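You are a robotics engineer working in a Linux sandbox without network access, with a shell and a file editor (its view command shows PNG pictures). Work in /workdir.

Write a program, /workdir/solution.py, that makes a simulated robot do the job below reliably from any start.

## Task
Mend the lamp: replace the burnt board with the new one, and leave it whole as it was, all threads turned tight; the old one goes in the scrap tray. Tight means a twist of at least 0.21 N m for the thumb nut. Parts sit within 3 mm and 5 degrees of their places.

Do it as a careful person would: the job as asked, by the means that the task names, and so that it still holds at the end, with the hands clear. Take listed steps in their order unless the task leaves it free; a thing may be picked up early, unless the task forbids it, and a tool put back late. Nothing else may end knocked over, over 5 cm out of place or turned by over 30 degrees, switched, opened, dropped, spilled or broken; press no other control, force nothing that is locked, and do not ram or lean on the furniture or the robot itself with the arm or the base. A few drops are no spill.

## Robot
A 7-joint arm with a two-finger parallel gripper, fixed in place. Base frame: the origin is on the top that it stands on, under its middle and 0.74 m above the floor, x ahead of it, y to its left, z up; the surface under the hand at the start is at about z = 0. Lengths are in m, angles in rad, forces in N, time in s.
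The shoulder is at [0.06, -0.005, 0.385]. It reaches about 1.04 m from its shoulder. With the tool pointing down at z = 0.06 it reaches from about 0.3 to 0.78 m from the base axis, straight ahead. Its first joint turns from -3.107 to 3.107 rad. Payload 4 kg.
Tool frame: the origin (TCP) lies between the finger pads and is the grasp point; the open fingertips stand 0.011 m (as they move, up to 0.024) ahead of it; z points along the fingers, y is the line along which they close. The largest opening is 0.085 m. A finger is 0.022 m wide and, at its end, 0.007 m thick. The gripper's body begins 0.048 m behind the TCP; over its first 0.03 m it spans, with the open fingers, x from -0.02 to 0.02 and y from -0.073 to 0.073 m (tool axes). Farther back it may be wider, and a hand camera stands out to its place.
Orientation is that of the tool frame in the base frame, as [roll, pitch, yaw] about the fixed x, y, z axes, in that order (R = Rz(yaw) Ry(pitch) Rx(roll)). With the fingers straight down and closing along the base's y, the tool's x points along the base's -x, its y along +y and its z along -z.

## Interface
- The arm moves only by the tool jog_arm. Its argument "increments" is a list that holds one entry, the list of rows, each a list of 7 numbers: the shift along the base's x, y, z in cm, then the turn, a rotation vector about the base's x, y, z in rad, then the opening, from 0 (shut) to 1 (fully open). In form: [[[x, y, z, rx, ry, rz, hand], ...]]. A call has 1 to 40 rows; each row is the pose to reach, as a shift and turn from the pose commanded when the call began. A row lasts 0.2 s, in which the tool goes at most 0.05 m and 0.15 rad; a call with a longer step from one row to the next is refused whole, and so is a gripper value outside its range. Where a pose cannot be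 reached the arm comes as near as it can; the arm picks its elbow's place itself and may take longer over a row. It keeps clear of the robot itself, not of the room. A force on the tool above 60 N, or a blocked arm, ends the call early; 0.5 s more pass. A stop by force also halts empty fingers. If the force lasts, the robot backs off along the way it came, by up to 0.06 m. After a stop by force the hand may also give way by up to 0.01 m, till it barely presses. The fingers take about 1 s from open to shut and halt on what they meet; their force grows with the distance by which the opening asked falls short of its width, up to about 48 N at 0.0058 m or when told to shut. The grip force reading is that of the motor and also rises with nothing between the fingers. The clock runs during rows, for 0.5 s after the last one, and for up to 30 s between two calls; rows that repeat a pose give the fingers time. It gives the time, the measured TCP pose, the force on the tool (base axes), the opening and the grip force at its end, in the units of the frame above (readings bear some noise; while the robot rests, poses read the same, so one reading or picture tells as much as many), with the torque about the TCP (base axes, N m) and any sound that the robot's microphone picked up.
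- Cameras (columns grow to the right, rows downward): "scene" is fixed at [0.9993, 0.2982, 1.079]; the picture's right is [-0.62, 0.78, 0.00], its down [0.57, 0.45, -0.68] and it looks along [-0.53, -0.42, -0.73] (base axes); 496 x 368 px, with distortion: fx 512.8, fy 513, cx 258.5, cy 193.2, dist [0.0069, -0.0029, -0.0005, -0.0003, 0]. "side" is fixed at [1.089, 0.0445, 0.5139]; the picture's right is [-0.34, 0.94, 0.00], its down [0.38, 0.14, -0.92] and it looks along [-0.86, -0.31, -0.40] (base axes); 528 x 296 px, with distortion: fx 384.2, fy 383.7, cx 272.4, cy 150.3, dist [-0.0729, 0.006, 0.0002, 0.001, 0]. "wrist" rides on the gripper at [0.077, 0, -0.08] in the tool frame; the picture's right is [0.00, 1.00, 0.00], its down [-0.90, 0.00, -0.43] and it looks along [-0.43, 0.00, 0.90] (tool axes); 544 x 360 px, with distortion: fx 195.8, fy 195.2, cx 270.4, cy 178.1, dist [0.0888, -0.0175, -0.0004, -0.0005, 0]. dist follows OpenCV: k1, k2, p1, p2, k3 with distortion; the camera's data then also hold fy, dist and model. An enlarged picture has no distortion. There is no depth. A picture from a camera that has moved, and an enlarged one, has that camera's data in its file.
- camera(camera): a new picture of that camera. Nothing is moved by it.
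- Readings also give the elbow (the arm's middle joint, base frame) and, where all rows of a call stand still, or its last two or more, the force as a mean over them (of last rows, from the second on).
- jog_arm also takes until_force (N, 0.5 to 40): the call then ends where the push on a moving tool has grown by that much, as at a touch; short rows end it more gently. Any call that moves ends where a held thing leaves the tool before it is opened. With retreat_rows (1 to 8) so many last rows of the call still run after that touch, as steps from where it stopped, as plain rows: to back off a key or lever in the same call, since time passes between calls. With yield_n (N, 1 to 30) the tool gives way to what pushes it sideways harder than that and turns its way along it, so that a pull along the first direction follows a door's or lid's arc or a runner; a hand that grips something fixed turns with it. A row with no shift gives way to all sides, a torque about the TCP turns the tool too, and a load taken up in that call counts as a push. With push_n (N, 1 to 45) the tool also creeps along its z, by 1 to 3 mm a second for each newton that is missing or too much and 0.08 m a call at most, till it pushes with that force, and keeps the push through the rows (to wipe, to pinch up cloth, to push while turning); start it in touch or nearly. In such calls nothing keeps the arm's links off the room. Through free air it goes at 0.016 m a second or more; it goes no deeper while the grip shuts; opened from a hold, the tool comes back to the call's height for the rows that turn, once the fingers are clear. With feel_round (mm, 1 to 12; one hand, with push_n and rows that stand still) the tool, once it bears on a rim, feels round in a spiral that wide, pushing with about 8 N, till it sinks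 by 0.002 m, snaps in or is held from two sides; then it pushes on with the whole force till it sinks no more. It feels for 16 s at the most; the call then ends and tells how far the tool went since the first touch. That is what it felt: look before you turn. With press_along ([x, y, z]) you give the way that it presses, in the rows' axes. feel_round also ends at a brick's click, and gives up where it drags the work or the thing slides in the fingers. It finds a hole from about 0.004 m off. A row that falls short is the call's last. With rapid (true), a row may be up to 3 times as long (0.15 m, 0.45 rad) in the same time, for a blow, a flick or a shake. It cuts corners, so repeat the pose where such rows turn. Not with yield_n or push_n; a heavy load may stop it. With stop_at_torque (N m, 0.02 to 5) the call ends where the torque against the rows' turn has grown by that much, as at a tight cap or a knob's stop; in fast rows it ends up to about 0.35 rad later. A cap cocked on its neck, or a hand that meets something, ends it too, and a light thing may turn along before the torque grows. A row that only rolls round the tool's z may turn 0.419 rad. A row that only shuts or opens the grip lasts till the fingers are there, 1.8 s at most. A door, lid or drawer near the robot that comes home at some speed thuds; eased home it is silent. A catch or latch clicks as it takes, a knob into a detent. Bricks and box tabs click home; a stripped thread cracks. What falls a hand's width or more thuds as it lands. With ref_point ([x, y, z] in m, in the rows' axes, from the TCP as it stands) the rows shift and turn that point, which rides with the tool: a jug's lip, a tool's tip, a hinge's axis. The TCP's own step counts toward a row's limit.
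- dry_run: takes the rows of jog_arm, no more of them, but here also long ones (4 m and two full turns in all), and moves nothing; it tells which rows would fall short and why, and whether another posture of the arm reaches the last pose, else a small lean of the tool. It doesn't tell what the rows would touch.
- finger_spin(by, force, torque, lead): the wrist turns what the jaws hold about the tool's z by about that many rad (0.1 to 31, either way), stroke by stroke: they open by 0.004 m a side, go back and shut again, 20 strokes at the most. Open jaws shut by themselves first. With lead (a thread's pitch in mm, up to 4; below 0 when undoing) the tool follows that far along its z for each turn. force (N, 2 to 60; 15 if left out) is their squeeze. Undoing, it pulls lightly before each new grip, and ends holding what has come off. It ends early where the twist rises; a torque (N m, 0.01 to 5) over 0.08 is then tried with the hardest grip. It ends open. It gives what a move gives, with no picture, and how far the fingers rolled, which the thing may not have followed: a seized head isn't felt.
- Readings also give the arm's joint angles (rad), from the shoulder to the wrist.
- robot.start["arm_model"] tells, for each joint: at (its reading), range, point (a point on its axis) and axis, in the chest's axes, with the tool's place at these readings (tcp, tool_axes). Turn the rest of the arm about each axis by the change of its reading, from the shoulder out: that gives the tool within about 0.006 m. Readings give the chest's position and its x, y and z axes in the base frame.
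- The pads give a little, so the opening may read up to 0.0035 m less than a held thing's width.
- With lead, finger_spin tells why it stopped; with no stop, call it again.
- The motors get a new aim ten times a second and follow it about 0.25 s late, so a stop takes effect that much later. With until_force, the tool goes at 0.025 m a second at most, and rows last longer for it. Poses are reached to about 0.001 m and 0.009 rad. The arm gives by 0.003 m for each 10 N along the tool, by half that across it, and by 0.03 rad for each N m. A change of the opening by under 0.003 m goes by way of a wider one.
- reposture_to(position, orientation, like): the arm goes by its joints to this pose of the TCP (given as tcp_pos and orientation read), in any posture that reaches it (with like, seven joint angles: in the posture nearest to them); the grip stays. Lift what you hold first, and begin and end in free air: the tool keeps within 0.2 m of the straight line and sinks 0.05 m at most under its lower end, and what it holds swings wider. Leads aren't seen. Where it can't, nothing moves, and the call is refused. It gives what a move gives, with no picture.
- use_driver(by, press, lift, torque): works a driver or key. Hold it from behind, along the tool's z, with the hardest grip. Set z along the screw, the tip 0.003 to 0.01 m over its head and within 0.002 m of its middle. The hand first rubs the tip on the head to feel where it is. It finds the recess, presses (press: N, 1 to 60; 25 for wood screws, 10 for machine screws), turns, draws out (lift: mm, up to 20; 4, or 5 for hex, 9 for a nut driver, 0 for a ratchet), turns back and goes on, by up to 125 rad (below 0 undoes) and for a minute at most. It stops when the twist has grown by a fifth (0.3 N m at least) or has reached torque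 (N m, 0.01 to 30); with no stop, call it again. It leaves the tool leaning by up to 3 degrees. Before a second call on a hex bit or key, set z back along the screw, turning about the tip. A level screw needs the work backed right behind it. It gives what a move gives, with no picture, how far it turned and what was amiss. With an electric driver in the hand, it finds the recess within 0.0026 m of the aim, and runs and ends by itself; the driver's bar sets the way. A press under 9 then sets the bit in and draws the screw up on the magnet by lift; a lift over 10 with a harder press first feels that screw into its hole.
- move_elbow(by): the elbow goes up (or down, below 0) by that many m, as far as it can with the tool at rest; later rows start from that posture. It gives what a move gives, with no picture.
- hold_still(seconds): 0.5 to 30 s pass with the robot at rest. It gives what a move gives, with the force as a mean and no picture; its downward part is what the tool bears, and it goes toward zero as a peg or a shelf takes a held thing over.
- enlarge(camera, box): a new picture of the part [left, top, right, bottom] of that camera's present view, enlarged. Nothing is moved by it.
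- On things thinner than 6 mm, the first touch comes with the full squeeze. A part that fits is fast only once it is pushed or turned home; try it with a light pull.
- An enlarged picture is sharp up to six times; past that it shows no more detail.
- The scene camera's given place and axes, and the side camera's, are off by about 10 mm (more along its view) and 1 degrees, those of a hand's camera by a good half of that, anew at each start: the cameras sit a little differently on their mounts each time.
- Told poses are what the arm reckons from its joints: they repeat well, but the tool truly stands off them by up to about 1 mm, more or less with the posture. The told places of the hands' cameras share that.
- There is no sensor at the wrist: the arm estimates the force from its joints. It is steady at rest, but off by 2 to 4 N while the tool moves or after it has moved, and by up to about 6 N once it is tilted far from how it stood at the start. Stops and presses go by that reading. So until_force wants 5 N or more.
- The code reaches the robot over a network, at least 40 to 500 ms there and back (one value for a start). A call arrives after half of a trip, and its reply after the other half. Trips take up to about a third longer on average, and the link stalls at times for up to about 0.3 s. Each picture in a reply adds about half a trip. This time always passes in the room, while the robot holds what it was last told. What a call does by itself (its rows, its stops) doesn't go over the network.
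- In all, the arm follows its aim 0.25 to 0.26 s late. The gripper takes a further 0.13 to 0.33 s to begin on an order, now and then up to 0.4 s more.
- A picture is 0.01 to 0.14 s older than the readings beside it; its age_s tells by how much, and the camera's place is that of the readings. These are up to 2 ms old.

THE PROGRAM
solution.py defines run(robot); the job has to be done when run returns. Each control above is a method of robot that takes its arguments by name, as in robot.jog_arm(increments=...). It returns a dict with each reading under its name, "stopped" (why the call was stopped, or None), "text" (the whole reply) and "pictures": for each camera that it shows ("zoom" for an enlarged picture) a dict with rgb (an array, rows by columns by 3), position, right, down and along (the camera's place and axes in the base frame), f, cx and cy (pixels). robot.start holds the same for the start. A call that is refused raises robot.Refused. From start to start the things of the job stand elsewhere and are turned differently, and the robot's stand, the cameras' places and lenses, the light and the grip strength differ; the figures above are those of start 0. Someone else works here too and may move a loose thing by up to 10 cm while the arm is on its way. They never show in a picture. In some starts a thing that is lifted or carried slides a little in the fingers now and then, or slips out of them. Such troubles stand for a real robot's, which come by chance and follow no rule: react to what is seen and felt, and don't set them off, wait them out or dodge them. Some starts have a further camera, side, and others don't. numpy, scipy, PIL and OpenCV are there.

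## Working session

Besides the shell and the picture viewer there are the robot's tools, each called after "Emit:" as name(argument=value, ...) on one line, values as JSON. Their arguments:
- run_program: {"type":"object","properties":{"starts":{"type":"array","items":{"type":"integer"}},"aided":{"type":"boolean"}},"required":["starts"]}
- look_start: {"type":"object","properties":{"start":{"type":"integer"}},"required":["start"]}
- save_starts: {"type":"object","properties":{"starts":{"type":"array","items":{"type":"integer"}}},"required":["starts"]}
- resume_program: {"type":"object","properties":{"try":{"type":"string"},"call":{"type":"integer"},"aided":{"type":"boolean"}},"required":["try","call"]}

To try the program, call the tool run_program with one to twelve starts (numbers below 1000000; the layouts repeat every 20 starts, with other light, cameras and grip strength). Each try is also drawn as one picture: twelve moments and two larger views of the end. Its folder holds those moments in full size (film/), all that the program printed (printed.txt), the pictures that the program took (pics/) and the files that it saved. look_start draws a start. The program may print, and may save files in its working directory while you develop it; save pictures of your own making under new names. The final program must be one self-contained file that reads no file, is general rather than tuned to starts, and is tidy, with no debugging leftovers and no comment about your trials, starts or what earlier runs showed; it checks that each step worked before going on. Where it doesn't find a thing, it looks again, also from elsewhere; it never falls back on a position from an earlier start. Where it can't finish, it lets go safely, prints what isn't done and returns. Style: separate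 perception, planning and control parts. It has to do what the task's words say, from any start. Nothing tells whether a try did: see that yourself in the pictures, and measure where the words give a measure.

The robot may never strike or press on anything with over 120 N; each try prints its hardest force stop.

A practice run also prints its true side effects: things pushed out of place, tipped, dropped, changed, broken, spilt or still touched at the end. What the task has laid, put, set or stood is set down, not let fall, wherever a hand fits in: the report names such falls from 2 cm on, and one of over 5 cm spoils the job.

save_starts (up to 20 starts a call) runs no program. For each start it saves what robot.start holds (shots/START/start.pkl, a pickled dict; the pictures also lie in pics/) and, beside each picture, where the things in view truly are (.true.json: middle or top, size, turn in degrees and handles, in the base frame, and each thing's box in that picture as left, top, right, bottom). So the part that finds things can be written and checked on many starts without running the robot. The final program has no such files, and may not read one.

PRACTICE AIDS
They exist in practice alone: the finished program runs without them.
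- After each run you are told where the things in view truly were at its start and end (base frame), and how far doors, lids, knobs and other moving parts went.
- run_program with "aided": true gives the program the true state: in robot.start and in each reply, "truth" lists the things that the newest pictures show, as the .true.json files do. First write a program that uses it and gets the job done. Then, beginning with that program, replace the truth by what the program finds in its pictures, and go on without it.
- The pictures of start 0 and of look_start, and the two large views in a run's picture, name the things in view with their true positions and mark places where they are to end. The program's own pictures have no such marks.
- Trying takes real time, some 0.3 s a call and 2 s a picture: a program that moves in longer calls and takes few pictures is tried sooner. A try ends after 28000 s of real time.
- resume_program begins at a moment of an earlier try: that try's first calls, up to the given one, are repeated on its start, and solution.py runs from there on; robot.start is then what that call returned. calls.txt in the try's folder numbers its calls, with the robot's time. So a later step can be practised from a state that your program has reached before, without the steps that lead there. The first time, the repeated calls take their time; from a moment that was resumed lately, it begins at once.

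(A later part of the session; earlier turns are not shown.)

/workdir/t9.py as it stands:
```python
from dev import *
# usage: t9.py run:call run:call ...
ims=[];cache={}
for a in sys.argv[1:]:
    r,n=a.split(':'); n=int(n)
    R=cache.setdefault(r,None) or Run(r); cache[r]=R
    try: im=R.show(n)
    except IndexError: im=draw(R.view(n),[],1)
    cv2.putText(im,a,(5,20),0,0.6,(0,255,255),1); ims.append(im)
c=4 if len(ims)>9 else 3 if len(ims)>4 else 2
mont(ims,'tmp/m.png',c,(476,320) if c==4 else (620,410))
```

Emit:
run_program(starts=[72,73,74,75,76,77,78,79,80,81,82,83], aided=true)

```text
start 72: the program ran to its end; ended at 1615 s after 955 calls; force stops 0; side effects: none; picture: runs/026_start72/film.png
truly, at the start (base frame, m): board middle [0.27, -0.226, 0.009], turned 176.0 degrees; reflector middle [0.5, -0.163, 0.08], turned 0.0 degrees; lamp window middle [0.5, -0.163, 0.093], turned 0.0 degrees; amber shield middle [0.5, -0.163, 0.096], turned 0.0 degrees; thumb nut middle [0.415, -0.163, 0.113], turned 0.0 degrees; thumb nut middle [0.585, -0.163, 0.113], turned 0.0 degrees; burnt board middle [0.5, -0.163, 0.064], turned 0.0 degrees; scrap top [0.88, -0.11, 0.004], turned 0.0 degrees
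truly, at the end (base frame, m): board middle [0.501, -0.163, 0.064], turned -180.0 degrees; reflector middle [0.499, -0.163, 0.08], turned 0.0 degrees; lamp window middle [0.501, -0.164, 0.093], turned 0.0 degrees; amber shield middle [0.5, -0.164, 0.096], turned 0.0 degrees; thumb nut middle [0.415, -0.163, 0.113], turned -19.0 degrees; thumb nut middle [0.585, -0.163, 0.113], turned 44.0 degrees; burnt board middle [0.881, -0.109, 0.013], turned 0.0 degrees; scrap top [0.88, -0.11, 0.004], turned 0.0 degrees; leaflet middle [0.49, 0.059, 0.133], turned -19.0 degrees; lid middle [0.78, -0.3, 0.164], turned -7.0 degrees; full ink bottle middle [0.78, -0.3, 0.084], turned -7.0 degrees
7 lines; last: The lamp is mended and the burnt board is in the scrap tray.

start 73: the program ran to its end; ended at 2140 s after 973 calls; force stops 0; side effects: none; picture: runs/026_start73/film.png
truly, at the start (base frame, m): board middle [0.935, -0.201, 0.009], turned 124.0 degrees; reflector middle [0.55, -0.187, 0.08], turned -180.0 degrees; lamp window middle [0.55, -0.187, 0.093], turned -180.0 degrees; amber shield middle [0.55, -0.187, 0.096], turned -180.0 degrees; thumb nut middle [0.635, -0.187, 0.113], turned -180.0 degrees; thumb nut middle [0.465, -0.187, 0.113], turned -180.0 degrees; burnt board middle [0.55, -0.187, 0.064], turned -180.0 degrees; scrap top [0.17, -0.24, 0.004], turned -180.0 degrees; lid middle [0.27, -0.05, 0.164], turned 173.0 degrees; full ink bottle middle [0.27, -0.05, 0.084], turned 173.0 degrees
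truly, at the end (base frame, m): board middle [0.55, -0.187, 0.064], turned -180.0 degrees; reflector middle [0.55, -0.186, 0.08], turned -180.0 degrees; lamp window middle [0.551, -0.187, 0.093], turned -180.0 degrees; amber shield middle [0.551, -0.187, 0.096], turned 180.0 degrees; thumb nut middle [0.635, -0.187, 0.113], turned 163.0 degrees; thumb nut middle [0.465, -0.187, 0.113], turned 93.0 degrees; burnt board middle [0.173, -0.24, 0.022], turned 180.0 degrees; scrap top [0.17, -0.24, 0.004], turned -180.0 degrees; lid middle [0.27, -0.05, 0.164], turned 173.0 degrees; full ink bottle middle [0.27, -0.05, 0.084], turned 173.0 degrees; leaflet middle [0.437, -0.495, 0.133], turned 177.0 degrees
8 lines; last: The lamp is mended and the burnt board is in the scrap tray.

start 74: the program ran to its end; ended at 1934 s after 1003 calls; force stops 0; side effects: none; picture: runs/026_start74/film.png
truly, at the start (base frame, m): board middle [0.276, 0.114, 0.009], turned 156.0 degrees; reflector middle [0.469, 0.238, 0.08], turned 45.0 degrees; lamp window middle [0.469, 0.238, 0.093], turned 45.0 degrees; amber shield middle [0.469, 0.238, 0.096], turned 45.0 degrees; thumb nut middle [0.409, 0.178, 0.113], turned 45.0 degrees; thumb nut middle [0.529, 0.298, 0.113], turned 45.0 degrees; scrap top [0.7, 0.544, 0.004], turned 45.0 degrees; leaflet middle [0.26, 0.455, 0.133], turned 45.0 degrees; lid middle [0.764, 0.339, 0.164], turned 38.0 degrees
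truly, at the end (base frame, m): board middle [0.468, 0.238, 0.064], turned -135.0 degrees; reflector middle [0.468, 0.239, 0.08], turned 45.0 degrees; lamp window middle [0.468, 0.238, 0.093], turned 45.0 degrees; amber shield middle [0.469, 0.238, 0.096], turned 45.0 degrees; thumb nut middle [0.409, 0.178, 0.113], turned 2.0 degrees; thumb nut middle [0.529, 0.298, 0.113], turned -23.0 degrees; burnt board middle [0.7, 0.544, 0.013], turned 45.0 degrees; scrap top [0.7, 0.544, 0.004], turned 45.0 degrees; lid middle [0.764, 0.339, 0.164], turned 38.0 degrees; leaflet middle [0.26, 0.455, 0.133], turned 45.0 degrees; full ink bottle middle [0.764, 0.339, 0.084], turned 38.0 degrees
7 lines; last: The lamp is mended and the burnt board is in the scrap tray.

start 75: the program ran to its end; ended at 1843 s after 944 calls; force stops 0; side effects: none; picture: runs/026_start75/film.png
truly, at the start (base frame, m): board middle [0.296, -0.091, 0.009], turned 103.0 degrees; reflector middle [0.469, 0.238, 0.08], turned 45.0 degrees; lamp window middle [0.469, 0.238, 0.093], turned 45.0 degrees; amber shield middle [0.469, 0.238, 0.096], turned 45.0 degrees; thumb nut middle [0.409, 0.178, 0.113], turned 45.0 degrees; thumb nut middle [0.529, 0.299, 0.113], turned 45.0 degrees; burnt board middle [0.469, 0.238, 0.064], turned 45.0 degrees; scrap top [0.7, 0.545, 0.004], turned 45.0 degrees
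truly, at the end (base frame, m): board middle [0.469, 0.239, 0.064], turned -135.0 degrees; reflector middle [0.469, 0.238, 0.08], turned 45.0 degrees; lamp window middle [0.469, 0.238, 0.093], turned 45.0 degrees; amber shield middle [0.469, 0.239, 0.096], turned 45.0 degrees; thumb nut middle [0.409, 0.178, 0.113], turned 2.0 degrees; thumb nut middle [0.529, 0.299, 0.113], turned 80.0 degrees; burnt board middle [0.703, 0.547, 0.013], turned 45.0 degrees; scrap top [0.7, 0.545, 0.004], turned 45.0 degrees; lid middle [0.764, 0.34, 0.164], turned 38.0 degrees; full ink bottle middle [0.764, 0.34, 0.084], turned 38.0 degrees; leaflet middle [0.199, 0.454, 0.133], turned 33.0 degrees
10 lines; last: The lamp is mended and the burnt board is in the scrap tray.

start 76: the program ran to its end; ended at 1724 s after 891 calls; force stops 0; side effects: none; picture: runs/026_start76/film.png
truly, at the start (base frame, m): board middle [0.029, 0.354, 0.009], turned -68.0 degrees; reflector middle [0.257, 0.45, 0.08], turned 45.0 degrees; lamp window middle [0.257, 0.45, 0.093], turned 45.0 degrees; amber shield middle [0.257, 0.45, 0.096], turned 45.0 degrees; thumb nut middle [0.197, 0.39, 0.113], turned 45.0 degrees; thumb nut middle [0.317, 0.511, 0.113], turned 45.0 degrees; burnt board middle [0.257, 0.45, 0.064], turned 45.0 degrees; scrap top [0.488, 0.757, 0.004], turned 45.0 degrees; lid middle [0.552, 0.552, 0.164], turned 38.0 degrees
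truly, at the end (base frame, m): board middle [0.257, 0.451, 0.064], turned -134.0 degrees; reflector middle [0.257, 0.451, 0.08], turned 45.0 degrees; lamp window middle [0.257, 0.451, 0.093], turned 45.0 degrees; amber shield middle [0.257, 0.45, 0.096], turned 45.0 degrees; thumb nut middle [0.197, 0.39, 0.113], turned 6.0 degrees; thumb nut middle [0.317, 0.511, 0.113], turned 10.0 degrees; burnt board middle [0.489, 0.758, 0.013], turned 45.0 degrees; scrap top [0.488, 0.757, 0.004], turned 45.0 degrees; lid middle [0.552, 0.552, 0.164], turned 38.0 degrees; leaflet middle [0.034, 0.689, 0.133], turned 55.0 degrees; full ink bottle middle [0.552, 0.552, 0.084], turned 38.0 degrees
8 lines; last: The lamp is mended and the burnt board is in the scrap tray.

start 77: the program ran to its end; ended at 1770 s after 972 calls; force stops 0; side effects: none; picture: runs/026_start77/film.png
truly, at the start (base frame, m): board middle [0.325, 0.074, 0.009], turned -161.0 degrees; reflector middle [0.539, 0.168, 0.08], turned 45.0 degrees; amber shield middle [0.539, 0.168, 0.096], turned 45.0 degrees; thumb nut middle [0.479, 0.108, 0.113], turned 45.0 degrees; thumb nut middle [0.6, 0.228, 0.113], turned 45.0 degrees; burnt board middle [0.539, 0.168, 0.064], turned 45.0 degrees; scrap top [0.771, 0.474, 0.004], turned 45.0 degrees
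truly, at the end (base frame, m): board middle [0.54, 0.168, 0.064], turned -135.0 degrees; reflector middle [0.54, 0.168, 0.08], turned 45.0 degrees; amber shield middle [0.539, 0.169, 0.096], turned 45.0 degrees; thumb nut middle [0.479, 0.108, 0.113], turned 12.0 degrees; thumb nut middle [0.6, 0.228, 0.113], turned 149.0 degrees; burnt board middle [0.764, 0.467, 0.013], turned 46.0 degrees; scrap top [0.771, 0.474, 0.004], turned 45.0 degrees; lid middle [0.834, 0.269, 0.164], turned 38.0 degrees; full ink bottle middle [0.834, 0.269, 0.084], turned 38.0 degrees; leaflet middle [0.389, 0.476, 0.133], turned 38.0 degrees
7 lines; last: The lamp is mended and the burnt board is in the scrap tray.

start 78: the program ran to its end; ended at 1756 s after 960 calls; force stops 0; side effects: none; picture: runs/026_start78/film.png
truly, at the start (base frame, m): board middle [0.825, -0.164, 0.009], turned 2.0 degrees; reflector middle [0.45, -0.187, 0.08], turned -180.0 degrees; lamp window middle [0.45, -0.187, 0.093], turned -180.0 degrees; amber shield middle [0.45, -0.187, 0.096], turned -180.0 degrees; thumb nut middle [0.535, -0.187, 0.113], turned -180.0 degrees; thumb nut middle [0.365, -0.187, 0.113], turned -180.0 degrees; burnt board middle [0.45, -0.187, 0.064], turned -180.0 degrees; lid middle [0.17, -0.05, 0.164], turned 173.0 degrees
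truly, at the end (base frame, m): board middle [0.451, -0.187, 0.064], turned 0.0 degrees; reflector middle [0.45, -0.186, 0.08], turned -180.0 degrees; lamp window middle [0.451, -0.187, 0.093], turned -180.0 degrees; amber shield middle [0.45, -0.187, 0.096], turned 0.0 degrees; thumb nut middle [0.535, -0.187, 0.113], turned -136.0 degrees; thumb nut middle [0.365, -0.187, 0.113], turned 123.0 degrees; burnt board middle [0.071, -0.248, 0.013], turned 180.0 degrees; scrap top [0.07, -0.24, 0.004], turned -180.0 degrees; lid middle [0.17, -0.05, 0.164], turned 173.0 degrees; leaflet middle [0.373, -0.469, 0.133], turned -178.0 degrees; full ink bottle middle [0.17, -0.05, 0.084], turned 173.0 degrees
6 lines; last: The lamp is mended and the burnt board is in the scrap tray.

start 79: the program ran to its end; ended at 1863 s after 945 calls; force stops 0; side effects: none; picture: runs/026_start79/film.png
truly, at the start (base frame, m): board middle [0.135, 0.262, 0.009], turned -95.0 degrees; reflector middle [0.38, -0.115, 0.08], turned -45.0 degrees; amber shield middle [0.38, -0.115, 0.096], turned -45.0 degrees; thumb nut middle [0.32, -0.055, 0.113], turned -45.0 degrees; thumb nut middle [0.44, -0.175, 0.113], turned -45.0 degrees; burnt board middle [0.38, -0.115, 0.064], turned -45.0 degrees; scrap top [0.686, -0.346, 0.004], turned -45.0 degrees; leaflet middle [0.526, 0.127, 0.133], turned -56.0 degrees
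truly, at the end (base frame, m): board middle [0.38, -0.115, 0.064], turned 135.0 degrees; reflector middle [0.381, -0.115, 0.08], turned -45.0 degrees; amber shield middle [0.38, -0.116, 0.096], turned -45.0 degrees; thumb nut middle [0.32, -0.055, 0.113], turned -86.0 degrees; thumb nut middle [0.44, -0.175, 0.113], turned -8.0 degrees; burnt board middle [0.687, -0.347, 0.013], turned -45.0 degrees; scrap top [0.686, -0.346, 0.004], turned -45.0 degrees; lid middle [0.481, -0.41, 0.164], turned -52.0 degrees; leaflet middle [0.526, 0.127, 0.133], turned -56.0 degrees; full ink bottle middle [0.481, -0.41, 0.084], turned -52.0 degrees
8 lines; last: The lamp is mended and the burnt board is in the scrap tray.

start 80: the program ran to its end; ended at 2280 s after 1048 calls; force stops 0; side effects: none; picture: runs/026_start80/film.png
truly, at the start (base frame, m): board middle [0.49, -0.325, 0.009], turned 53.0 degrees; reflector middle [0.5, -0.187, 0.08], turned -180.0 degrees; lamp window middle [0.5, -0.187, 0.093], turned -180.0 degrees; amber shield middle [0.5, -0.187, 0.096], turned -180.0 degrees; thumb nut middle [0.585, -0.187, 0.113], turned -180.0 degrees; thumb nut middle [0.415, -0.187, 0.113], turned -180.0 degrees; burnt board middle [0.5, -0.187, 0.064], turned -180.0 degrees; scrap top [0.12, -0.24, 0.004], turned -180.0 degrees; lid middle [0.22, -0.05, 0.164], turned 173.0 degrees; full ink bottle middle [0.22, -0.05, 0.084], turned 173.0 degrees
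truly, at the end (base frame, m): board middle [0.501, -0.187, 0.064], turned 0.0 degrees; reflector middle [0.501, -0.186, 0.08], turned -180.0 degrees; lamp window middle [0.5, -0.187, 0.093], turned 180.0 degrees; amber shield middle [0.5, -0.187, 0.096], turned 180.0 degrees; thumb nut middle [0.585, -0.187, 0.113], turned 102.0 degrees; thumb nut middle [0.415, -0.187, 0.113], turned 167.0 degrees; burnt board middle [0.122, -0.24, 0.013], turned 180.0 degrees; scrap top [0.12, -0.24, 0.004], turned -180.0 degrees; lid middle [0.22, -0.05, 0.164], turned 173.0 degrees; full ink bottle middle [0.22, -0.05, 0.084], turned 173.0 degrees; leaflet middle [0.376, -0.538, 0.133], turned 172.0 degrees
9 lines; last: The lamp is mended and the burnt board is in the scrap tray.

start 81: the program ran to its end; ended at 2337 s after 1256 calls; force stops 0; side effects: none; picture: runs/026_start81/film.png
truly, at the start (base frame, m): board middle [0.217, 0.236, 0.009], turned -29.0 degrees; reflector middle [0.327, 0.38, 0.08], turned 45.0 degrees; lamp window middle [0.327, 0.38, 0.093], turned 45.0 degrees; amber shield middle [0.327, 0.38, 0.096], turned 45.0 degrees; thumb nut middle [0.267, 0.32, 0.113], turned 45.0 degrees; thumb nut middle [0.387, 0.44, 0.113], turned 45.0 degrees; burnt board middle [0.327, 0.38, 0.064], turned 45.0 degrees; scrap top [0.558, 0.686, 0.004], turned 45.0 degrees
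truly, at the end (base frame, m): board middle [0.328, 0.38, 0.064], turned -135.0 degrees; reflector middle [0.328, 0.379, 0.08], turned 45.0 degrees; lamp window middle [0.328, 0.38, 0.093], turned 45.0 degrees; amber shield middle [0.327, 0.38, 0.096], turned 45.0 degrees; thumb nut middle [0.267, 0.32, 0.113], turned 24.0 degrees; thumb nut middle [0.387, 0.44, 0.113], turned 95.0 degrees; burnt board middle [0.559, 0.686, 0.013], turned 45.0 degrees; scrap top [0.558, 0.686, 0.004], turned 45.0 degrees; lid middle [0.622, 0.481, 0.164], turned 38.0 degrees; full ink bottle middle [0.622, 0.481, 0.084], turned 38.0 degrees; leaflet middle [0.043, 0.562, 0.133], turned 53.0 degrees
11 lines; last: The lamp is mended and the burnt board is in the scrap tray.

start 82: the program ran to its end; ended at 2472 s after 1313 calls; force stops 0; side effects: none; picture: runs/026_start82/film.png
truly, at the start (base frame, m): board middle [0.165, 0.246, 0.009], turned 61.0 degrees; reflector middle [0.4, 0.137, 0.08], turned 0.0 degrees; lamp window middle [0.4, 0.137, 0.093], turned 0.0 degrees; amber shield middle [0.4, 0.137, 0.096], turned 0.0 degrees; thumb nut middle [0.315, 0.137, 0.113], turned 0.0 degrees; thumb nut middle [0.485, 0.137, 0.113], turned 0.0 degrees; burnt board middle [0.4, 0.137, 0.064], turned 0.0 degrees; scrap top [0.78, 0.19, 0.004], turned 0.0 degrees; leaflet middle [0.357, 0.481, 0.133], turned 1.0 degrees
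truly, at the end (base frame, m): board middle [0.401, 0.137, 0.064], turned -180.0 degrees; reflector middle [0.4, 0.136, 0.08], turned 0.0 degrees; lamp window middle [0.401, 0.136, 0.093], turned 0.0 degrees; amber shield middle [0.401, 0.137, 0.096], turned 0.0 degrees; thumb nut middle [0.315, 0.137, 0.113], turned -125.0 degrees; thumb nut middle [0.485, 0.137, 0.113], turned -102.0 degrees; burnt board middle [0.781, 0.19, 0.013], turned 0.0 degrees; scrap top [0.78, 0.19, 0.004], turned 0.0 degrees; lid middle [0.68, 0.0, 0.164], turned -7.0 degrees; full ink bottle middle [0.68, 0.0, 0.084], turned -7.0 degrees; leaflet middle [0.357, 0.481, 0.133], turned 1.0 degrees
11 lines; last: The lamp is mended and the burnt board is in the scrap tray.

start 83: the program ran to its end; ended at 1784 s after 1043 calls; force stops 0; side effects: none; picture: runs/026_start83/film.png
truly, at the start (base frame, m): board middle [-0.003, 0.257, 0.009], turned 147.0 degrees; reflector middle [0.35, 0.187, 0.08], turned 0.0 degrees; lamp window middle [0.35, 0.187, 0.093], turned 0.0 degrees; amber shield middle [0.35, 0.187, 0.096], turned 0.0 degrees; thumb nut middle [0.265, 0.187, 0.113], turned 0.0 degrees; thumb nut middle [0.435, 0.187, 0.113], turned 0.0 degrees; burnt board middle [0.35, 0.187, 0.064], turned 0.0 degrees; scrap top [0.73, 0.24, 0.004], turned 0.0 degrees; leaflet middle [0.451, 0.527, 0.133], turned 10.0 degrees; lid middle [0.63, 0.05, 0.164], turned -7.0 degrees
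truly, at the end (base frame, m): board middle [0.35, 0.187, 0.064], turned 0.0 degrees; reflector middle [0.35, 0.187, 0.08], turned 0.0 degrees; lamp window middle [0.35, 0.187, 0.093], turned 0.0 degrees; amber shield middle [0.351, 0.187, 0.096], turned 0.0 degrees; thumb nut middle [0.265, 0.187, 0.113], turned -50.0 degrees; thumb nut middle [0.435, 0.187, 0.113], turned -39.0 degrees; burnt board middle [0.72, 0.24, 0.013], turned 0.0 degrees; scrap top [0.73, 0.24, 0.004], turned 0.0 degrees; lid middle [0.63, 0.05, 0.164], turned -7.0 degrees; full ink bottle middle [0.63, 0.05, 0.084], turned -7.0 degrees; leaflet middle [0.451, 0.527, 0.133], turned 10.0 degrees
6 lines; last: The lamp is mended and the burnt board is in the scrap tray.
```

```bash
cd /workdir && cp bak/solution_023.py solution.py; python3 t22.py 026 | cut -c1-150; grep -h PRINT runs/026_*/log.txt | sed 's/.*PRINT //' | grep -v "twist of" | sort | uniq -c | sort -rn
```

```text
026 72  114 inj first thum z 63 st2 tk1 tr0   121 681.0 -172.9 11.2 0.7 0.87 err [ 0. -1.9 1.2] yaw 46.5 true tilt 0
026 72  338 inj reflector  z106 st2 tk1 tr0   123 548.1 -285.9 20.6 0.6 0.95 err [ 0.1 -0.9 -0.4] yaw 0.1 true tilt 180
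026 72  515 inj shield     z148 st4 tk2 tr0   208 568.4 -353.6 6.9 180.0 0.95 err [-0.6 -0.6 -0.1] yaw -0.1 true tilt 180
026 73  275 inj window     z 36 st2 tk0 tr0    62 549.9 -186.0 80.0 0.0 0.93 err [-0.1 -0. -0. ] yaw 0.4 true tilt 0
026 73  344 NAT burnt boar z127 st11 tk1 tr0   550 450.5 -240.6 17.8 89.9 0.98 err [-1.5 0.4 -0.2] yaw 0.3 true tilt 90
026 73  509 inj new board  z 56 st2 tk1 tr0   137 699.5 -58.5 17.7 9.6 0.92 err [-0.5 0.5 -0.3] yaw 0.4 true tilt 9
026 73  671 inj first thum z148 st2 tk0 tr0    47 
026 74  242 NAT shield     z144 st2 tk1 tr0   128 466.7 239.1 97.1 0.6 0.90 err [-1.3 0.1 1.1] yaw -0.5 true tilt 0
026 74  329 inj reflector  z 88 st2 tk0 tr0    79 698.4 544.0 15.0 0.0 0.93 
026 74  371 inj burnt boar z 70 st4 tk1 tr0   230 531.2 443.9 20.9 179.4 0.99 err [-1.8 -0.1 -0.1] yaw -0.6 true tilt 180
026 75  274 inj window     z 39 st2 tk0 tr0    61 468.7 238.4 80.0 0.2 0.91 err [-0.3 0.4 0. ] yaw 0.6 true tilt 0
026 75  552 inj shield     z143 st2 tk0 tr0   103 501.1 418.9 10.0 0.0 0.80 err [ 0.1 -0.1 0. ] yaw 25.4 true tilt 0
026 76  280 inj window     z 38 st2 tk0 tr0    56 255.8 450.1 80.0 0.0 0.93 err [-0.2 -0.9 0. ] yaw 0.5 true tilt 0
026 76  494 NAT shield     z136 st2 tk1 tr0    95 341.9 369.9 6.8 0.0 0.97 err [-1.1 -0.1 -0.2] yaw 0.6 true tilt 0
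026 76  657 inj second thu z152 st2 tk0 tr0    76 
026 77  116 NAT first thum z 68 st2 tk0 tr0    85 478.7 107.1 113.0 0.0 0.97 err [-0.3 -0.9 -0. ] yaw -0.6 true tilt 0
026 77  342 inj burnt boar z155 st4 tk1 tr0   165 610.5 306.3 9.0 180.0 0.97 err [-1.5 0.3 -0. ] yaw -1.0 true tilt 0
026 77  543 NAT first thum z 84 st4 tk3 tr0   253 325.4 -13.5 14.1 90.0 0.70 err [-1.6 0.5 0.1] yaw 0.3 true tilt 90
026 78  283 inj shield     z117 st2 tk0 tr0    57 450.4 -185.8 93.0 0.0 0.93 err [0.4 1.2 0. ] yaw -0.1 true tilt 0
026 78  376 inj burnt boar z153 st4 tk1 tr0   241 448.9 -183.3 68.4 176.1 0.93 err [-1.1 0.7 0.4] yaw -0.0 true tilt 4
026 79  282 inj window     z151 st2 tk0 tr0    82 380.8 -116.0 80.0 0.0 0.96 err [ 0.8 -1. -0. ] yaw 0.4 true tilt 0
026 79  549 inj shield     z143 st2 tk1 tr0   144 378.7 -110.0 111.7 13.6 0.96 err [ 1.7 -1. -0.3] yaw 0.5 true tilt 14
026 80  150 NAT first thum z 67 st2 tk0 tr0    96 414.9 -186.7 113.0 0.0 0.91 err [-0.1 0.3 0. ] yaw -0.6 true tilt 0
026 80  302 inj shield     z 35 st2 tk0 tr0    65 500.1 -186.2 93.0 0.0 0.94 err [0.1 0.8 0. ] yaw -0.6 true tilt 0
026 80  451 inj reflector  z151 st2 tk1 tr0   150 630.5 -309.3 7.0 0.0 0.88 err [-0.5 -0.3 -0. ] yaw -0.9 true tilt 180
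026 80  650 inj first thum z 53 st2 tk2 tr0   190 691.9 -241.1 14.5 50.1 0.92 err [-1.1 -1.1 2.5] yaw -65.6 true tilt 53
026 81  217 inj second thu z194 st2 tk0 tr0   113 327.2 379.6 96.0 0.0 0.96 err [ 0.2 -0.4 -0. ] yaw -0.5 true tilt 0
026 81  371 inj new board  z154 st2 tk1 tr0     - 158.3 282.2 9.0 0.0 0.95 err [ 0.3 0.2 -0. ] yaw -0.2 true tilt 0
026 81  406 inj new board  z153 st2 tk1 tr0   143 231.3 409.0 45.4 21.6 0.71 err [-0.7 1. -1.6] yaw -0.5 true tilt 23
026 81  524 inj shield     z148 st4 tk2 tr0   176 201.4 394.4 6.9 0.0 0.96 err [ 0.4 -0.6 -0.1] yaw -1.0 true tilt 0
026 81  779 inj second thu z 90 st2 tk1 tr0     - 352.8 231.5 10.0 180.0 0.70 err [0.8 0.5 0. ] yaw -83.9 true tilt 180
026 81  820 inj second thu z 40 st4 tk2 tr0     - 362.4 256.1 10.0 180.0 0.71 err [1.4 0.1 0. ] yaw -70.2 true tilt 180
026 81  905 inj second thu z144 st4 tk3 tr0   226 404.0 372.0 12.4 53.0 0.70 err [ 1. -1.  0.4] yaw 31.8 true tilt 54
026 82  124 inj first thum z 40 st2 tk1 tr0   149 612.3 221.9 14.7 59.2 0.75 err [-2.7 -7.1 -2.3] yaw -64.7 true tilt 116
026 82  270 inj second thu z 52 st2 tk1 tr0   144 246.8 235.2 12.7 54.6 0.82 err [ 0.8 -0.8 0.7] yaw 5.6 true tilt 53
026 82  460 inj new board  z 59 st4 tk3 tr1   282 186.4 246.0 9.0 0.0 0.00 err [ 55.4 -48.  0. ] yaw 32.4 true tilt 0
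026 82  578 NAT reflector  z 59 st4 tk1 tr0   183 359.7 -48.2 7.0 0.0 0.81 err [-0.3 -0.2 0. ] yaw 0.6 true tilt 0
026 83  144 inj first thum z 95 st2 tk0 tr0    84 264.2 188.0 113.0 0.0 0.92 err [-0.8 1.  0. ] yaw -0.1 true tilt 0
026 83  288 inj shield     z 36 st2 tk0 tr0    57 349.8 188.4 93.0 0.0 0.94 err [-0.2 1.4 0. ] yaw -0.1 true tilt 0
     39 Trying again: the thing slipped out of the fingers.
     12 The lamp is mended and the burnt board is in the scrap tray.
      4 Trying again: the new board is no longer where it was.
      3 Trying again: the fingers met something beside the window.
      2 Trying again: the first thumb nut does not go into its seat.
      1 Trying again: the window is no longer where it was.
      1 Trying again: the reflector did not come down where it should.
```

```bash
cd /workdir && grep "PRINT Trying" runs/026_*/log.txt | grep -v slipped | cut -c10-120; echo; awk -F'[][ ]' '$2>=340 && $2<=470' runs/026_start73/log.txt | cut -c1-230
```

```text
start75/log.txt:[358 716s] PRINT Trying again: the new board is no longer where it was.
start75/log.txt:[450 916s] PRINT Trying again: the fingers met something beside the window.
start75/log.txt:[463 937s] PRINT Trying again: the fingers met something beside the window.
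start75/log.txt:[474 956s] PRINT Trying again: the fingers met something beside the window.
start76/log.txt:[365 708s] PRINT Trying again: the new board is no longer where it was.
start79/log.txt:[322 669s] PRINT Trying again: the reflector did not come down where it should.
start79/log.txt:[375 768s] PRINT Trying again: the new board is no longer where it was.
start80/log.txt:[502 1155s] PRINT Trying again: the window is no longer where it was.
start82/log.txt:[484 985s] PRINT Trying again: the new board is no longer where it was.
start82/log.txt:[764 1516s] PRINT Trying again: the first thumb nut does not go into its seat.
start82/log.txt:[826 1595s] PRINT Trying again: the first thumb nut does not go into its seat.

[343 678s]    find_in_hand BURNT_BOARD (549.0 -186.0 77.9 y0.5 t0.2) q0.87 err [-1.   0.  -0.1] yaw 0.5 true tilt 0 from (548.6 -186.5 78.2 y0.3 t0.0)
[343 678s]    -> grip x0.1 y-0.5 z16.8 pitch -0.1 w0.0359
[343 678s]    -> armed None
[344 682s]     jog_arm {} stopped in row 12: the held thing left the tool; the command [] z126.9 F [0.5, 0.6, -0.1] Mz 0.01 w 0.0
[344 682s] PRINT Trying again: the thing slipped out of the fingers.
[344 682s] recover  q [-0.7  0.7 -0.1  1.9  0.2  0.6  0.4]
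[345 685s] hunt burnt board  q [-0.7  0.6 -0.2  1.8  0.2  0.7  0.5]
[345 685s] study burnt board [ 0.424 -0.25   0.   ] {'close': False} q [-0.7  0.6 -0.2  1.8  0.2  0.7  0.5]
[355 704s]    -> (['(493.7 -247.2 18.2 y179.6 t100.2) q0.73', '(528.9 -83.7 42.0 y10.5 t125.3) q0.44', '(524.1 -28.7 8.7 y-179.7 t0.0) q0.11'], 'err [-0.3 -2.2  0.2] yaw 0.6 true tilt 90')
[355 704s] study burnt board [ 0.494 -0.247  0.018] {'close': True} q [-0.4  0.5  0.3  1.8 -0.2  0.8 -1. ]
[364 750s]    -> (['(493.6 -247.2 18.3 y179.7 t98.9) q0.65', '(528.2 -181.7 114.5 y22.8 t96.6) q0.15', '(528.8 -181.6 105.6 y-161.9 t8.5) q0.12'], 'err [-0.4 -2.2  0.3] yaw 0.7 true tilt 90')
[364 750s] nudge burnt board  q [-0.7  1.  -0.4  1.4  0.4  1.1  0.9]
[371 798s] hunt burnt board  q [-0.6  1.1 -0.1  1.2 -0.1  1.  -0.4]
[371 798s] study burnt board [ 0.454 -0.247  0.   ] {'close': False} q [-0.6  1.1 -0.1  1.2 -0.1  1.  -0.4]
[381 819s]    -> (['(611.3 -496.4 18.0 y-25.8 t90.0) q0.43', '(551.4 -183.7 59.0 y0.5 t8.6) q0.00'], 'err [ 159.3 -255.4   -0. ] yaw -21.8 true tilt 90')
[381 819s] study burnt board [ 0.611 -0.496  0.018] {'close': True} q [-0.8  0.6 -0.4  1.7  0.3  0.9  0.9]
[393 872s]    -> (['(578.9 -462.1 18.0 y174.1 t90.0) q0.22', '(652.3 -474.4 8.9 y160.3 t0.0) q0.18', '(592.9 -461.4 8.7 y-10.6 t0.0) q0.16'], 'err [ 126.9 -221.1    0. ] yaw -1.9 true tilt 90')
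[393 872s] study burnt board [ 0.55  -0.187 -0.   ] {'close': False} q [-0.9  0.7 -0.2  2.4 -0.1 -0.8 -1. ]
[402 913s]    -> (['(450.8 -241.5 16.8 y-3.6 t90.6) q0.72', '(450.0 -247.8 40.8 y-0.5 t119.5) q0.47', '(449.5 -247.8 36.7 y-179.0 t131.8) q0.40'], 'err [-1.2 -0.5 -1.2] yaw 0.4 true tilt 90')
[402 913s] study burnt board [ 0.451 -0.242  0.017] {'close': True} q [-0.6  0.7 -0.3  1.5  0.3  1.   1. ]
[411 959s]    -> (['(451.2 -240.8 17.8 y176.4 t89.9) q0.75', '(450.9 -245.2 19.1 y176.5 t111.8) q0.56', '(515.9 -172.0 97.0 y0.4 t177.0) q0.19'], 'err [-0.8  0.2 -0.2] yaw 0.4 true tilt 90')
[411 959s] take burnt board (421.2 -238.9 26.3 y-3.6 t179.8) 0.04  q [-0.3  0.8  0.3  1.8 -0.4  0.6 -0.8]
[415 994s]    confirm BURNT_BOARD (450.5 -240.6 17.8 y-3.7 t89.9) q0.98 1 err [-1.5  0.4 -0.2] yaw 0.3 true tilt 90 
[425 1007s]    find_in_hand BURNT_BOARD (449.7 -240.6 30.3 y-3.4 t89.9) q0.96 err [-2.3  0.4 -0.7] yaw 0.6 true tilt 90 from (450.3 -241.3 30.7 y-3.7 t89.8)
[425 1007s]    -> grip x29.0 y-0.6 z8.7 pitch -99.7 w0.0181
[425 1007s]    -> armed None
[428 1015s]    find_in_hand BURNT_BOARD (168.6 -239.3 35.1 y0.3 t90.0) q0.75 err [-2.4  0.7 -0.9] yaw 0.3 true tilt 90 from (169.8 -239.2 36.3 y0.4 t90.0)
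[428 1015s]    -> grip x27.8 y-0.6 z9.8 pitch -101.1 w0.0181
[430 1018s]     jog_arm {'until_force': 6.0} stopped in row 5: the force on the tool changed by as much a [] z30.1 F [0.6, -0.8, 0.5] Mz 0.09 w 0.0181
[432 1022s]    -> ('let go at (170.2 -239.1 22.0 y0.4 t90.0)', 'tool (142.2 -239.8 65.3 y0.0 t179.9)')
[432 1022s] hunt burnt board  q [-1.2  0.8  0.1  2.5  0.4 -0.1  0.8]
[432 1022s] study burnt board [ 0.17  -0.239  0.   ] {'close': False} q [-1.2  0.8  0.1  2.5  0.4 -0.1  0.8]
[442 1040s]    -> (['(524.5 -43.7 9.0 y-179.7 t0.0) q0.49', '(172.6 -229.8 9.0 y0.2 t180.0) q0.49', '(613.6 -31.2 9.0 y-6.0 t180.0) q0.47'], 'err [351.5 196.3 -13. ] yaw 0.3 true tilt 90')
[442 1040s] study burnt board [ 0.524 -0.044  0.009] {'close': True} q [-1.   0.2  0.1  2.4 -0.1  0.6 -1.1]
[451 1085s]    -> (['(567.5 -29.8 18.0 y31.2 t90.0) q0.19', '(486.6 -46.6 18.0 y157.3 t90.0) q0.09', '(602.3 -49.7 8.9 y-179.2 t0.1) q0.05'], 'err [394.5 210.2  -4. ] yaw 31.2 true tilt 90')
[451 1085s] study burnt board [ 0.173 -0.23   0.009] {'close': True} q [-0.5  0.9 -0.7  1.8  0.8  0.8  0.5]
[460 1121s]    -> (['(172.6 -239.8 22.3 y-180.0 t89.0) q0.85', '(172.7 -233.5 20.5 y0.0 t57.6) q0.45', '(173.2 -227.7 9.0 y-179.8 t0.1) q0.45'], 'err [-0.4  0.2  0.3] yaw 0.0 true tilt 90')
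[463 1155s]    confirm TRAY (170.2 -239.1 15.0 y0.4 t0.0) q0.95 1  
[466 1164s]    confirm NEW_BOARD (934.2 -199.7 9.0 y-55.6 t0.0) q0.90 1 err [-0.8  1.3 -0. ] yaw 0.4 true tilt 0 
[466 1164s] nudge new board  q [-0.3  1.3 -0.2  0.7  0.3  0.6 -0.9]
```

```bash
cd /workdir && awk -F'[][ ]' '$2>=268 && $2<=300' runs/026_start75/log.txt | cut -c1-200; echo ...; awk -F'[][ ]' '$2>=440 && $2<=500' runs/026_start75/log.txt | cut -c1-200
```

```text
[272 543s]    find_in_hand WINDOW (468.8 238.0 126.5 y45.5 t0.2) q0.95 err [-0.2  0.   0.5] yaw 0.5 true tilt 0 from (468.7 237.9 126.7 y45.5 t0.1)
[272 543s]    -> grip x0.0 y0.0 z18.0 pitch 0.3 w0.0480
[272 543s]    -> armed 10
[274 543s] INJECTED DROP window [0.3516, 0.3128, 0.0386]
[274 543s] PRINT Trying again: the thing slipped out of the fingers.
[274 543s] recover  q [ 0.8  0.9  0.   1.9 -0.   0.3  0. ]
[275 550s] hunt window  q [ 0.8  0.8  0.   1.9 -0.1  0.4  0. ]
[275 550s] study window [0.352 0.313 0.   ] {'close': False} q [ 0.8  0.8  0.   1.9 -0.1  0.4  0. ]
[285 570s]    -> (['(383.9 298.0 6.0 y46.2 t0.0) q0.90', '(470.4 239.0 80.0 y45.2 t1.5) q0.00'], 'err [-0.1  1.  -0. ] yaw 0.2 true tilt 0')
[285 570s] study window [0.384 0.298 0.006] {'close': True} q [ 0.7  0.5 -0.2  1.8  0.1  0.9  1.1]
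[294 594s]    -> (['(383.8 297.9 6.0 y-134.0 t0.0) q0.90', '(469.4 239.2 81.1 y45.6 t0.6) q0.00'], 'err [-0.2  0.9 -0. ] yaw -0.0 true tilt 0')
[297 604s]    confirm REFLECTOR (468.7 238.4 80.0 y45.6 t0.2) q0.91 1 err [-0.3  0.4  0. ] yaw 0.6 true tilt 0 
[297 604s] take reflector (468.6 238.4 96.7 y45.6 t179.8) 0.07  q [ 0.6  0.7  0.2  1.7 -0.2  0.8  0.4]
...
[441 900s]    confirm REFLECTOR (469.2 239.5 80.1 y45.4 t0.0) q0.92 1 err [0.2 1.5 0.1] yaw 0.4 true tilt 0 
[444 905s]    confirm WINDOW (384.2 297.4 6.0 y46.1 t0.0) q0.83 1 err [ 0.2  0.4 -0. ] yaw 0.1 true tilt 0 
[444 905s] take window (337.5 248.8 26.4 y46.1 t150.0) 0.06  q [ 0.8  0.9  0.   1.6 -0.   0.8  0.1]
[448 912s]    confirm WINDOW (384.2 298.1 6.0 y45.8 t0.0) q0.82 1 err [ 0.2  1.1 -0. ] yaw -0.2 true tilt 0 
[450 916s]     jog_arm {'until_force': 9} stopped in row 6: the force on the tool changed by as much a [] z38.1 F [-2.1, 0.8, -0.1] Mz 0.37 w 0.0605
[450 916s] PRINT Trying again: the fingers met something beside the window.
[450 916s] recover  q [0.8 1.1 0.  1.5 0.  1.  0. ]
[455 924s]    confirm WINDOW (384.3 297.2 6.0 y46.1 t0.0) q0.86 1 err [ 0.3  0.2 -0. ] yaw 0.1 true tilt 0 
[455 924s] take window (337.6 248.6 26.3 y46.1 t150.0) 0.06  q [ 0.7  0.9  0.   1.6 -0.   0.8  0.1]
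[459 931s]    confirm WINDOW (383.9 297.8 6.0 y45.8 t0.0) q0.82 1 err [-0.1  0.8 -0. ] yaw -0.2 true tilt 0 
[463 937s]     jog_arm {'until_force': 9} stopped in row 6: the force on the tool changed by as much a [] z38.3 F [-1.3, -1.2, 0.3] Mz 0.15 w 0.0605
[463 937s] PRINT Trying again: the fingers met something beside the window.
[463 937s] recover  q [0.8 1.1 0.  1.5 0.  1.  0. ]
[468 945s]    confirm WINDOW (384.3 297.5 6.0 y46.1 t0.0) q0.87 1 err [ 0.3  0.5 -0. ] yaw 0.1 true tilt 0 
[468 945s] take window (337.5 248.9 26.3 y46.1 t150.0) 0.06  q [ 0.7  0.9 -0.   1.6  0.   0.8  0.1]
[472 952s]    confirm WINDOW (384.0 297.9 6.0 y45.8 t0.0) q0.83 1 err [-0.   0.9 -0. ] yaw -0.2 true tilt 0 
[474 956s]     jog_arm {'until_force': 9} stopped in row 6: the force on the tool changed by as much a [] z38.0 F [-0.9, -0.5, -0.7] Mz 0.14 w 0.0605
[474 956s] PRINT Trying again: the fingers met something beside the window.
[474 956s] recover  q [0.8 1.1 0.  1.5 0.  1.  0. ]
[479 964s]    confirm WINDOW (384.6 297.6 6.0 y46.1 t0.0) q0.83 1 err [ 0.6  0.6 -0. ] yaw 0.1 true tilt 0 
[479 964s] nudge window  q [ 0.7  0.9 -0.   1.6  0.   0.8  0. ]
[486 983s] hunt window  q [ 1.3  0.9  0.5  1.8 -0.3  0.5 -1.2]
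[486 983s] study window [0.356 0.325 0.   ] {'close': False} q [ 1.3  0.9  0.5  1.8 -0.3  0.5 -1.2]
[496 1002s]    -> (['(352.3 326.5 6.0 y49.0 t0.0) q0.93', '(455.8 446.0 5.9 y-130.8 t0.0) q0.10', '(469.9 239.4 80.4 y45.1 t0.8) q0.00'], 'err [ 0.3  0.5 -0. ] yaw -0.0 true tilt 0')
[496 1002s] study window [0.352 0.326 0.006] {'close': True} q [ 0.7  0.5 -0.1  1.7  0.1  0.9  1.1]
```

```bash
cd /workdir && awk -F'[][ ]' '$2>=700 && $2<=880' runs/026_start82/log.txt | cut -c1-190 | grep -v "armed\|grip x"
```

```text
[701 1432s]    find_in_hand SHIELD (399.0 135.9 128.0 y0.5 t0.6) q0.93 err [-0.  -0.1 -0. ] yaw 0.5 true tilt 0 from (399.0 136.2 128.1 y0.4 t0.2)
[705 1439s]     jog_arm {'until_force': 6.0} stopped in row 11: the force on the tool changed by as much  [] z110.6 F [-1.4, -0.1, 0.4] Mz -0.07 w 0.0581
[707 1442s]    -> ('let go at (399.7 136.7 96.0 y0.2 t0.0)', 'tool (399.8 137.7 145.8 y0.1 t179.8)')
[711 1446s]    confirm SHIELD (400.9 137.8 96.0 y0.2 t0.0) q0.94 1 err [-0.1 -0.2 -0. ] yaw 0.2 true tilt 0 
[715 1452s]    confirm NUT (612.2 332.1 10.0 y-59.9 t0.0) q0.69 1 err [ 3.2 -0.9 -0. ] yaw -85.9 true tilt 180 
[715 1452s] take first thumb nut (612.2 332.1 26.1 y30.1 t180.0) 0.05  q [ 0.6  1.1  0.1  1.  -0.1  1.  -0.5]
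[720 1460s]    confirm NUT (610.3 332.9 5.6 y-59.9 t1.6) q0.79 1 err [ 1.3 -0.1 -4.4] yaw -85.9 true tilt 180 from (612.2 332.1 10.0 y-59.9 t0.0)
[731 1473s]    find_in_hand NUT (609.1 331.4 17.5 y-59.9 t1.2) q0.60 err [ 0.1 -0.6 -6.5] yaw -85.9 true tilt 180 from (610.3 332.8 20.0 y-59.9 t1.6)
[731 1473s] insert (484.4 136.1 113.0 y-59.9 t0.0)  q [ 0.5  1.2 -0.   1.   0.   0.9 -0. ]
[735 1482s]    find_in_hand NUT (484.4 135.8 131.4 y-59.9 t0.2) q0.60 err [-0.6 -0.2 -6.6] yaw -74.9 true tilt 179 from (484.6 135.9 131.2 y-59.9 t0.2)
[743 1491s]    find_in_hand NUT (484.4 136.4 130.8 y-60.3 t0.4) q0.62 err [-0.6 -0.6 -6.2] yaw -75.3 true tilt 179 from (484.4 136.3 130.6 y-60.3 t0.4)
[751 1500s]    find_in_hand NUT (484.6 136.5 130.9 y-59.9 t0.2) q0.65 err [-0.4 -0.5 -6.1] yaw -74.9 true tilt 179 from (484.6 136.6 130.6 y-59.9 t0.2)
[759 1508s]    find_in_hand NUT (485.1 136.4 130.9 y-59.9 t0.2) q0.63 err [ 0.1 -0.6 -6.1] yaw -74.9 true tilt 179 from (484.9 136.2 130.9 y-59.9 t0.2)
[764 1516s] PRINT Trying again: the first thumb nut does not go into its seat.
[764 1516s] recover  q [ 0.3  0.7 -0.1  1.8  0.1  0.7  0.2]
[769 1523s]    find_in_hand NUT (489.9 256.9 24.3 y-60.3 t0.2) q0.56 err [-0.1 -0.1 -5.7] yaw -75.3 true tilt 179 from (489.8 256.8 24.2 y-60.3 t0.2)
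[771 1527s]     jog_arm {'until_force': 6.0} stopped in row 7: the force on the tool changed by as much a [] z25.4 F [0.0, -1.5, 0.6] Mz -0.02 w 0.0268
[773 1530s]    -> ('let go at (489.6 256.8 10.0 y-59.9 t0.2)', 'tool (490.6 258.0 59.9 y30.3 t178.8)')
[779 1538s]    confirm NUT (492.7 256.5 10.0 y-59.9 t0.2) q0.72 1 err [ 3.7 -0.5  0. ] yaw -74.9 true tilt 179 
[779 1538s] take first thumb nut (492.7 256.5 26.1 y30.1 t180.0) 0.05  q [ 0.6  0.8  0.1  1.7 -0.1  0.7 -0.4]
[784 1544s]    confirm NUT (491.2 257.4 6.3 y-59.9 t1.7) q0.81 1 err [ 2.2  0.4 -3.7] yaw -74.9 true tilt 179 from (492.7 256.5 10.0 y-59.9 t0.2)
[793 1555s]    find_in_hand NUT (490.5 256.4 17.9 y-59.9 t1.6) q0.57 err [ 0.5 -0.6 -6.1] yaw -74.9 true tilt 180 from (491.6 257.4 20.2 y-59.9 t1.7)
[793 1555s] insert (484.4 136.1 113.0 y-59.9 t0.0)  q [ 0.5  1.  -0.   1.7  0.   0.5 -0. ]
[797 1561s]    find_in_hand NUT (483.7 135.3 130.1 y-60.0 t0.2) q0.64 err [-0.3 -0.7 -5.9] yaw -75.0 true tilt 178 from (484.2 135.5 130.6 y-60.0 t0.3)
[805 1569s]    find_in_hand NUT (483.8 135.4 130.4 y-60.0 t0.5) q0.69 err [-0.2 -0.6 -6.6] yaw -75.0 true tilt 178 from (484.1 135.9 130.9 y-60.0 t0.2)
[813 1578s]    find_in_hand NUT (484.4 136.7 130.4 y-60.2 t0.2) q0.69 err [-0.6 -0.3 -6.6] yaw -75.2 true tilt 178 from (484.1 136.6 130.1 y-60.2 t0.2)
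[821 1587s]    find_in_hand NUT (484.6 136.2 130.8 y-59.8 t0.3) q0.69 err [-0.4 -0.8 -6.2] yaw -74.8 true tilt 178 from (484.7 136.3 130.9 y-59.8 t0.3)
[826 1595s] PRINT Trying again: the first thumb nut does not go into its seat.
[826 1595s] recover  q [ 0.3  0.7 -0.1  1.8  0.1  0.7  0.1]
[831 1602s]    find_in_hand NUT (489.7 257.9 23.8 y-59.6 t0.4) q0.60 err [-0.3 -1.1 -6.2] yaw -74.6 true tilt 178 from (489.4 257.7 23.4 y-59.6 t0.4)
[833 1606s]     jog_arm {'until_force': 6.0} stopped in row 7: the force on the tool changed by as much a [] z27.0 F [-1.9, -2.6, 0.9] Mz 0.08 w 0.0268
[835 1609s]    -> ('let go at (489.6 256.8 10.0 y-59.9 t0.3)', 'tool (491.0 258.9 61.8 y30.1 t178.0)')
[841 1616s]    confirm NUT (493.0 256.5 10.0 y-59.9 t0.3) q0.72 1 err [ 3.  -0.5  0. ] yaw -74.9 true tilt 178 
[841 1616s] take first thumb nut (493.1 256.5 26.1 y30.1 t180.0) 0.05  q [ 0.6  0.8  0.1  1.7 -0.1  0.6 -0.4]
[846 1623s]    confirm NUT (492.1 257.7 6.6 y-59.9 t2.1) q0.77 1 err [ 2.1  0.7 -3.4] yaw -74.9 true tilt 178 
[857 1636s]    find_in_hand NUT (490.7 257.4 20.5 y-59.9 t1.6) q0.49 err [ 0.7  1.4 -3.5] yaw -74.9 true tilt 180 from (491.7 257.7 21.0 y-59.9 t2.1)
[857 1636s] insert (484.4 136.1 113.0 y-59.9 t0.0)  q [ 0.5  1.  -0.   1.7  0.1  0.5 -0.1]
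[861 1642s]    find_in_hand NUT (484.3 134.9 129.6 y-59.9 t1.3) q0.58 err [ 0.3 -0.1 -5.4] yaw -74.9 true tilt 179 from (485.0 135.9 131.2 y-59.9 t0.4)
[869 1650s]    find_in_hand NUT (485.1 136.4 131.3 y-59.9 t0.3) q0.62 err [ 0.1  0.4 -5.7] yaw -74.9 true tilt 178 from (484.6 136.2 131.8 y-59.9 t0.3)
[873 1656s]     jog_arm {'until_force': 6.0} stopped in row 5: the force on the tool changed by as much a [] z140.6 F [-1.1, -1.6, 1.4] Mz 0.12 w 0.0268
[875 1659s]    -> ('let go at (484.4 136.1 119.0 y-59.9 t0.0)', 'tool (485.7 137.2 175.8 y29.8 t177.5)')
[880 1665s]    confirm NUT (491.0 136.7 121.5 y-59.9 t2.0) q0.00 1 err [54.  -0.3  6.5] yaw -39.9 true tilt 53 from (484.4 136.1 119.0 y-59.9 t0.0)
```

```bash
cd /workdir && awk -F'[][ ]' '$2>=122 && $2<=200' runs/026_start82/log.txt | cut -c1-220 | grep -v "armed\|grip x"; python3 t9.py 026_start82:152 026_start82:156 026_start82:715 026_start82:720 026_start82:735 026_start82:779 2>&1 | tail -2
```

```text
[122 236s]    find_in_hand NUT (485.9 133.9 131.1 y-0.4 t0.4) q0.89 err [ 0.9 -2.1  0.1] yaw 31.6 true tilt 1 from (485.7 135.4 131.0 y-0.4 t0.0)
[124 236s] INJECTED DROP first thumb nut [0.6383, 0.2874, 0.0405]
[124 236s] PRINT Trying again: the thing slipped out of the fingers.
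[124 236s] recover  q [ 0.5  1.2 -0.   1.   0.   0.9  0.3]
[125 245s] hunt first thumb nut  q [ 0.5  1.1 -0.   1.   0.   1.   0.3]
[125 245s] study first thumb nut [0.636 0.286 0.   ] {'close': False} q [ 0.5  1.1 -0.   1.   0.   1.   0.3]
[135 262s]    -> (['(612.1 223.6 12.4 y151.9 t53.0) q0.76', '(613.8 225.3 10.0 y-84.3 t0.0) q0.72', '(614.4 222.2 13.9 y-159.1 t90.0) q0.69'], 'err [-2.9 -5.4 -4.6] yaw -60.1 true tilt 116')
[135 262s] study first thumb nut [0.612 0.224 0.012] {'close': True} q [ 0.6  1.   0.3  0.9 -0.3  1.3 -1.1]
[147 308s]    -> (['(612.8 223.0 15.5 y147.3 t59.0) q0.65', '(611.6 229.1 12.4 y78.0 t53.1) q0.58', '(614.1 228.1 9.7 y-53.1 t0.0) q0.58'], 'err [-2.2 -6.  -1.5] yaw -64.7 true tilt 116')
[147 308s] take first thumb nut (614.3 226.0 28.8 y63.2 t180.0) 0.05  q [ 0.2  1.  -0.3  1.2  0.3  0.9  1. ]
[152 344s]    confirm NUT (612.3 221.9 14.7 y-32.7 t59.2) q0.75 1 err [-2.7 -7.1 -2.3] yaw -64.7 true tilt 116 
[162 356s]    find_in_hand NUT (612.7 222.0 28.2 y-32.7 t59.2) q0.82 err [-3.3 -7.  -1.8] yaw -64.7 true tilt 116 from (612.4 221.6 28.6 y-32.7 t59.2)
[166 362s]    find_in_hand NUT (608.9 331.4 24.2 y-60.5 t0.5) q0.75 err [-2.1 -2.6 -6.8] yaw -86.5 true tilt 175 from (610.1 332.8 24.1 y-60.2 t0.2)
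[168 365s]     jog_arm {'until_force': 6.0} stopped in row 5: the force on the tool changed by as much a [] z22.2 F [-2.0, 0.8, 2.8] Mz 0.05 w 0.0268
[170 368s]    -> ('let go at (609.5 332.0 10.0 y-59.9 t0.0)', 'tool (601.5 325.6 56.9 y41.7 t121.7)')
[175 378s]    confirm NUT (612.3 331.9 10.0 y-59.9 t0.0) q0.68 1 err [ 3.3 -1.1 -0. ] yaw -85.9 true tilt 180 
[179 385s]    confirm NUT (314.3 136.2 113.0 y0.1 t0.0) q0.91 1 err [-0.7 -0.8 -0. ] yaw 0.1 true tilt 0 
[179 385s] take second thumb nut (314.3 136.2 129.1 y30.1 t180.0) 0.05  q [ 0.6  0.3  0.2  2.3 -0.1  0.6 -0.4]
[184 392s]    confirm NUT (314.5 135.7 113.0 y0.1 t0.0) q0.89 1 err [-0.5 -1.3 -0. ] yaw 0.1 true tilt 0 
[190 400s] unscrew second thumb nut  q [ 0.5  0.5  0.   2.4 -0.   0.2  0. ]
```

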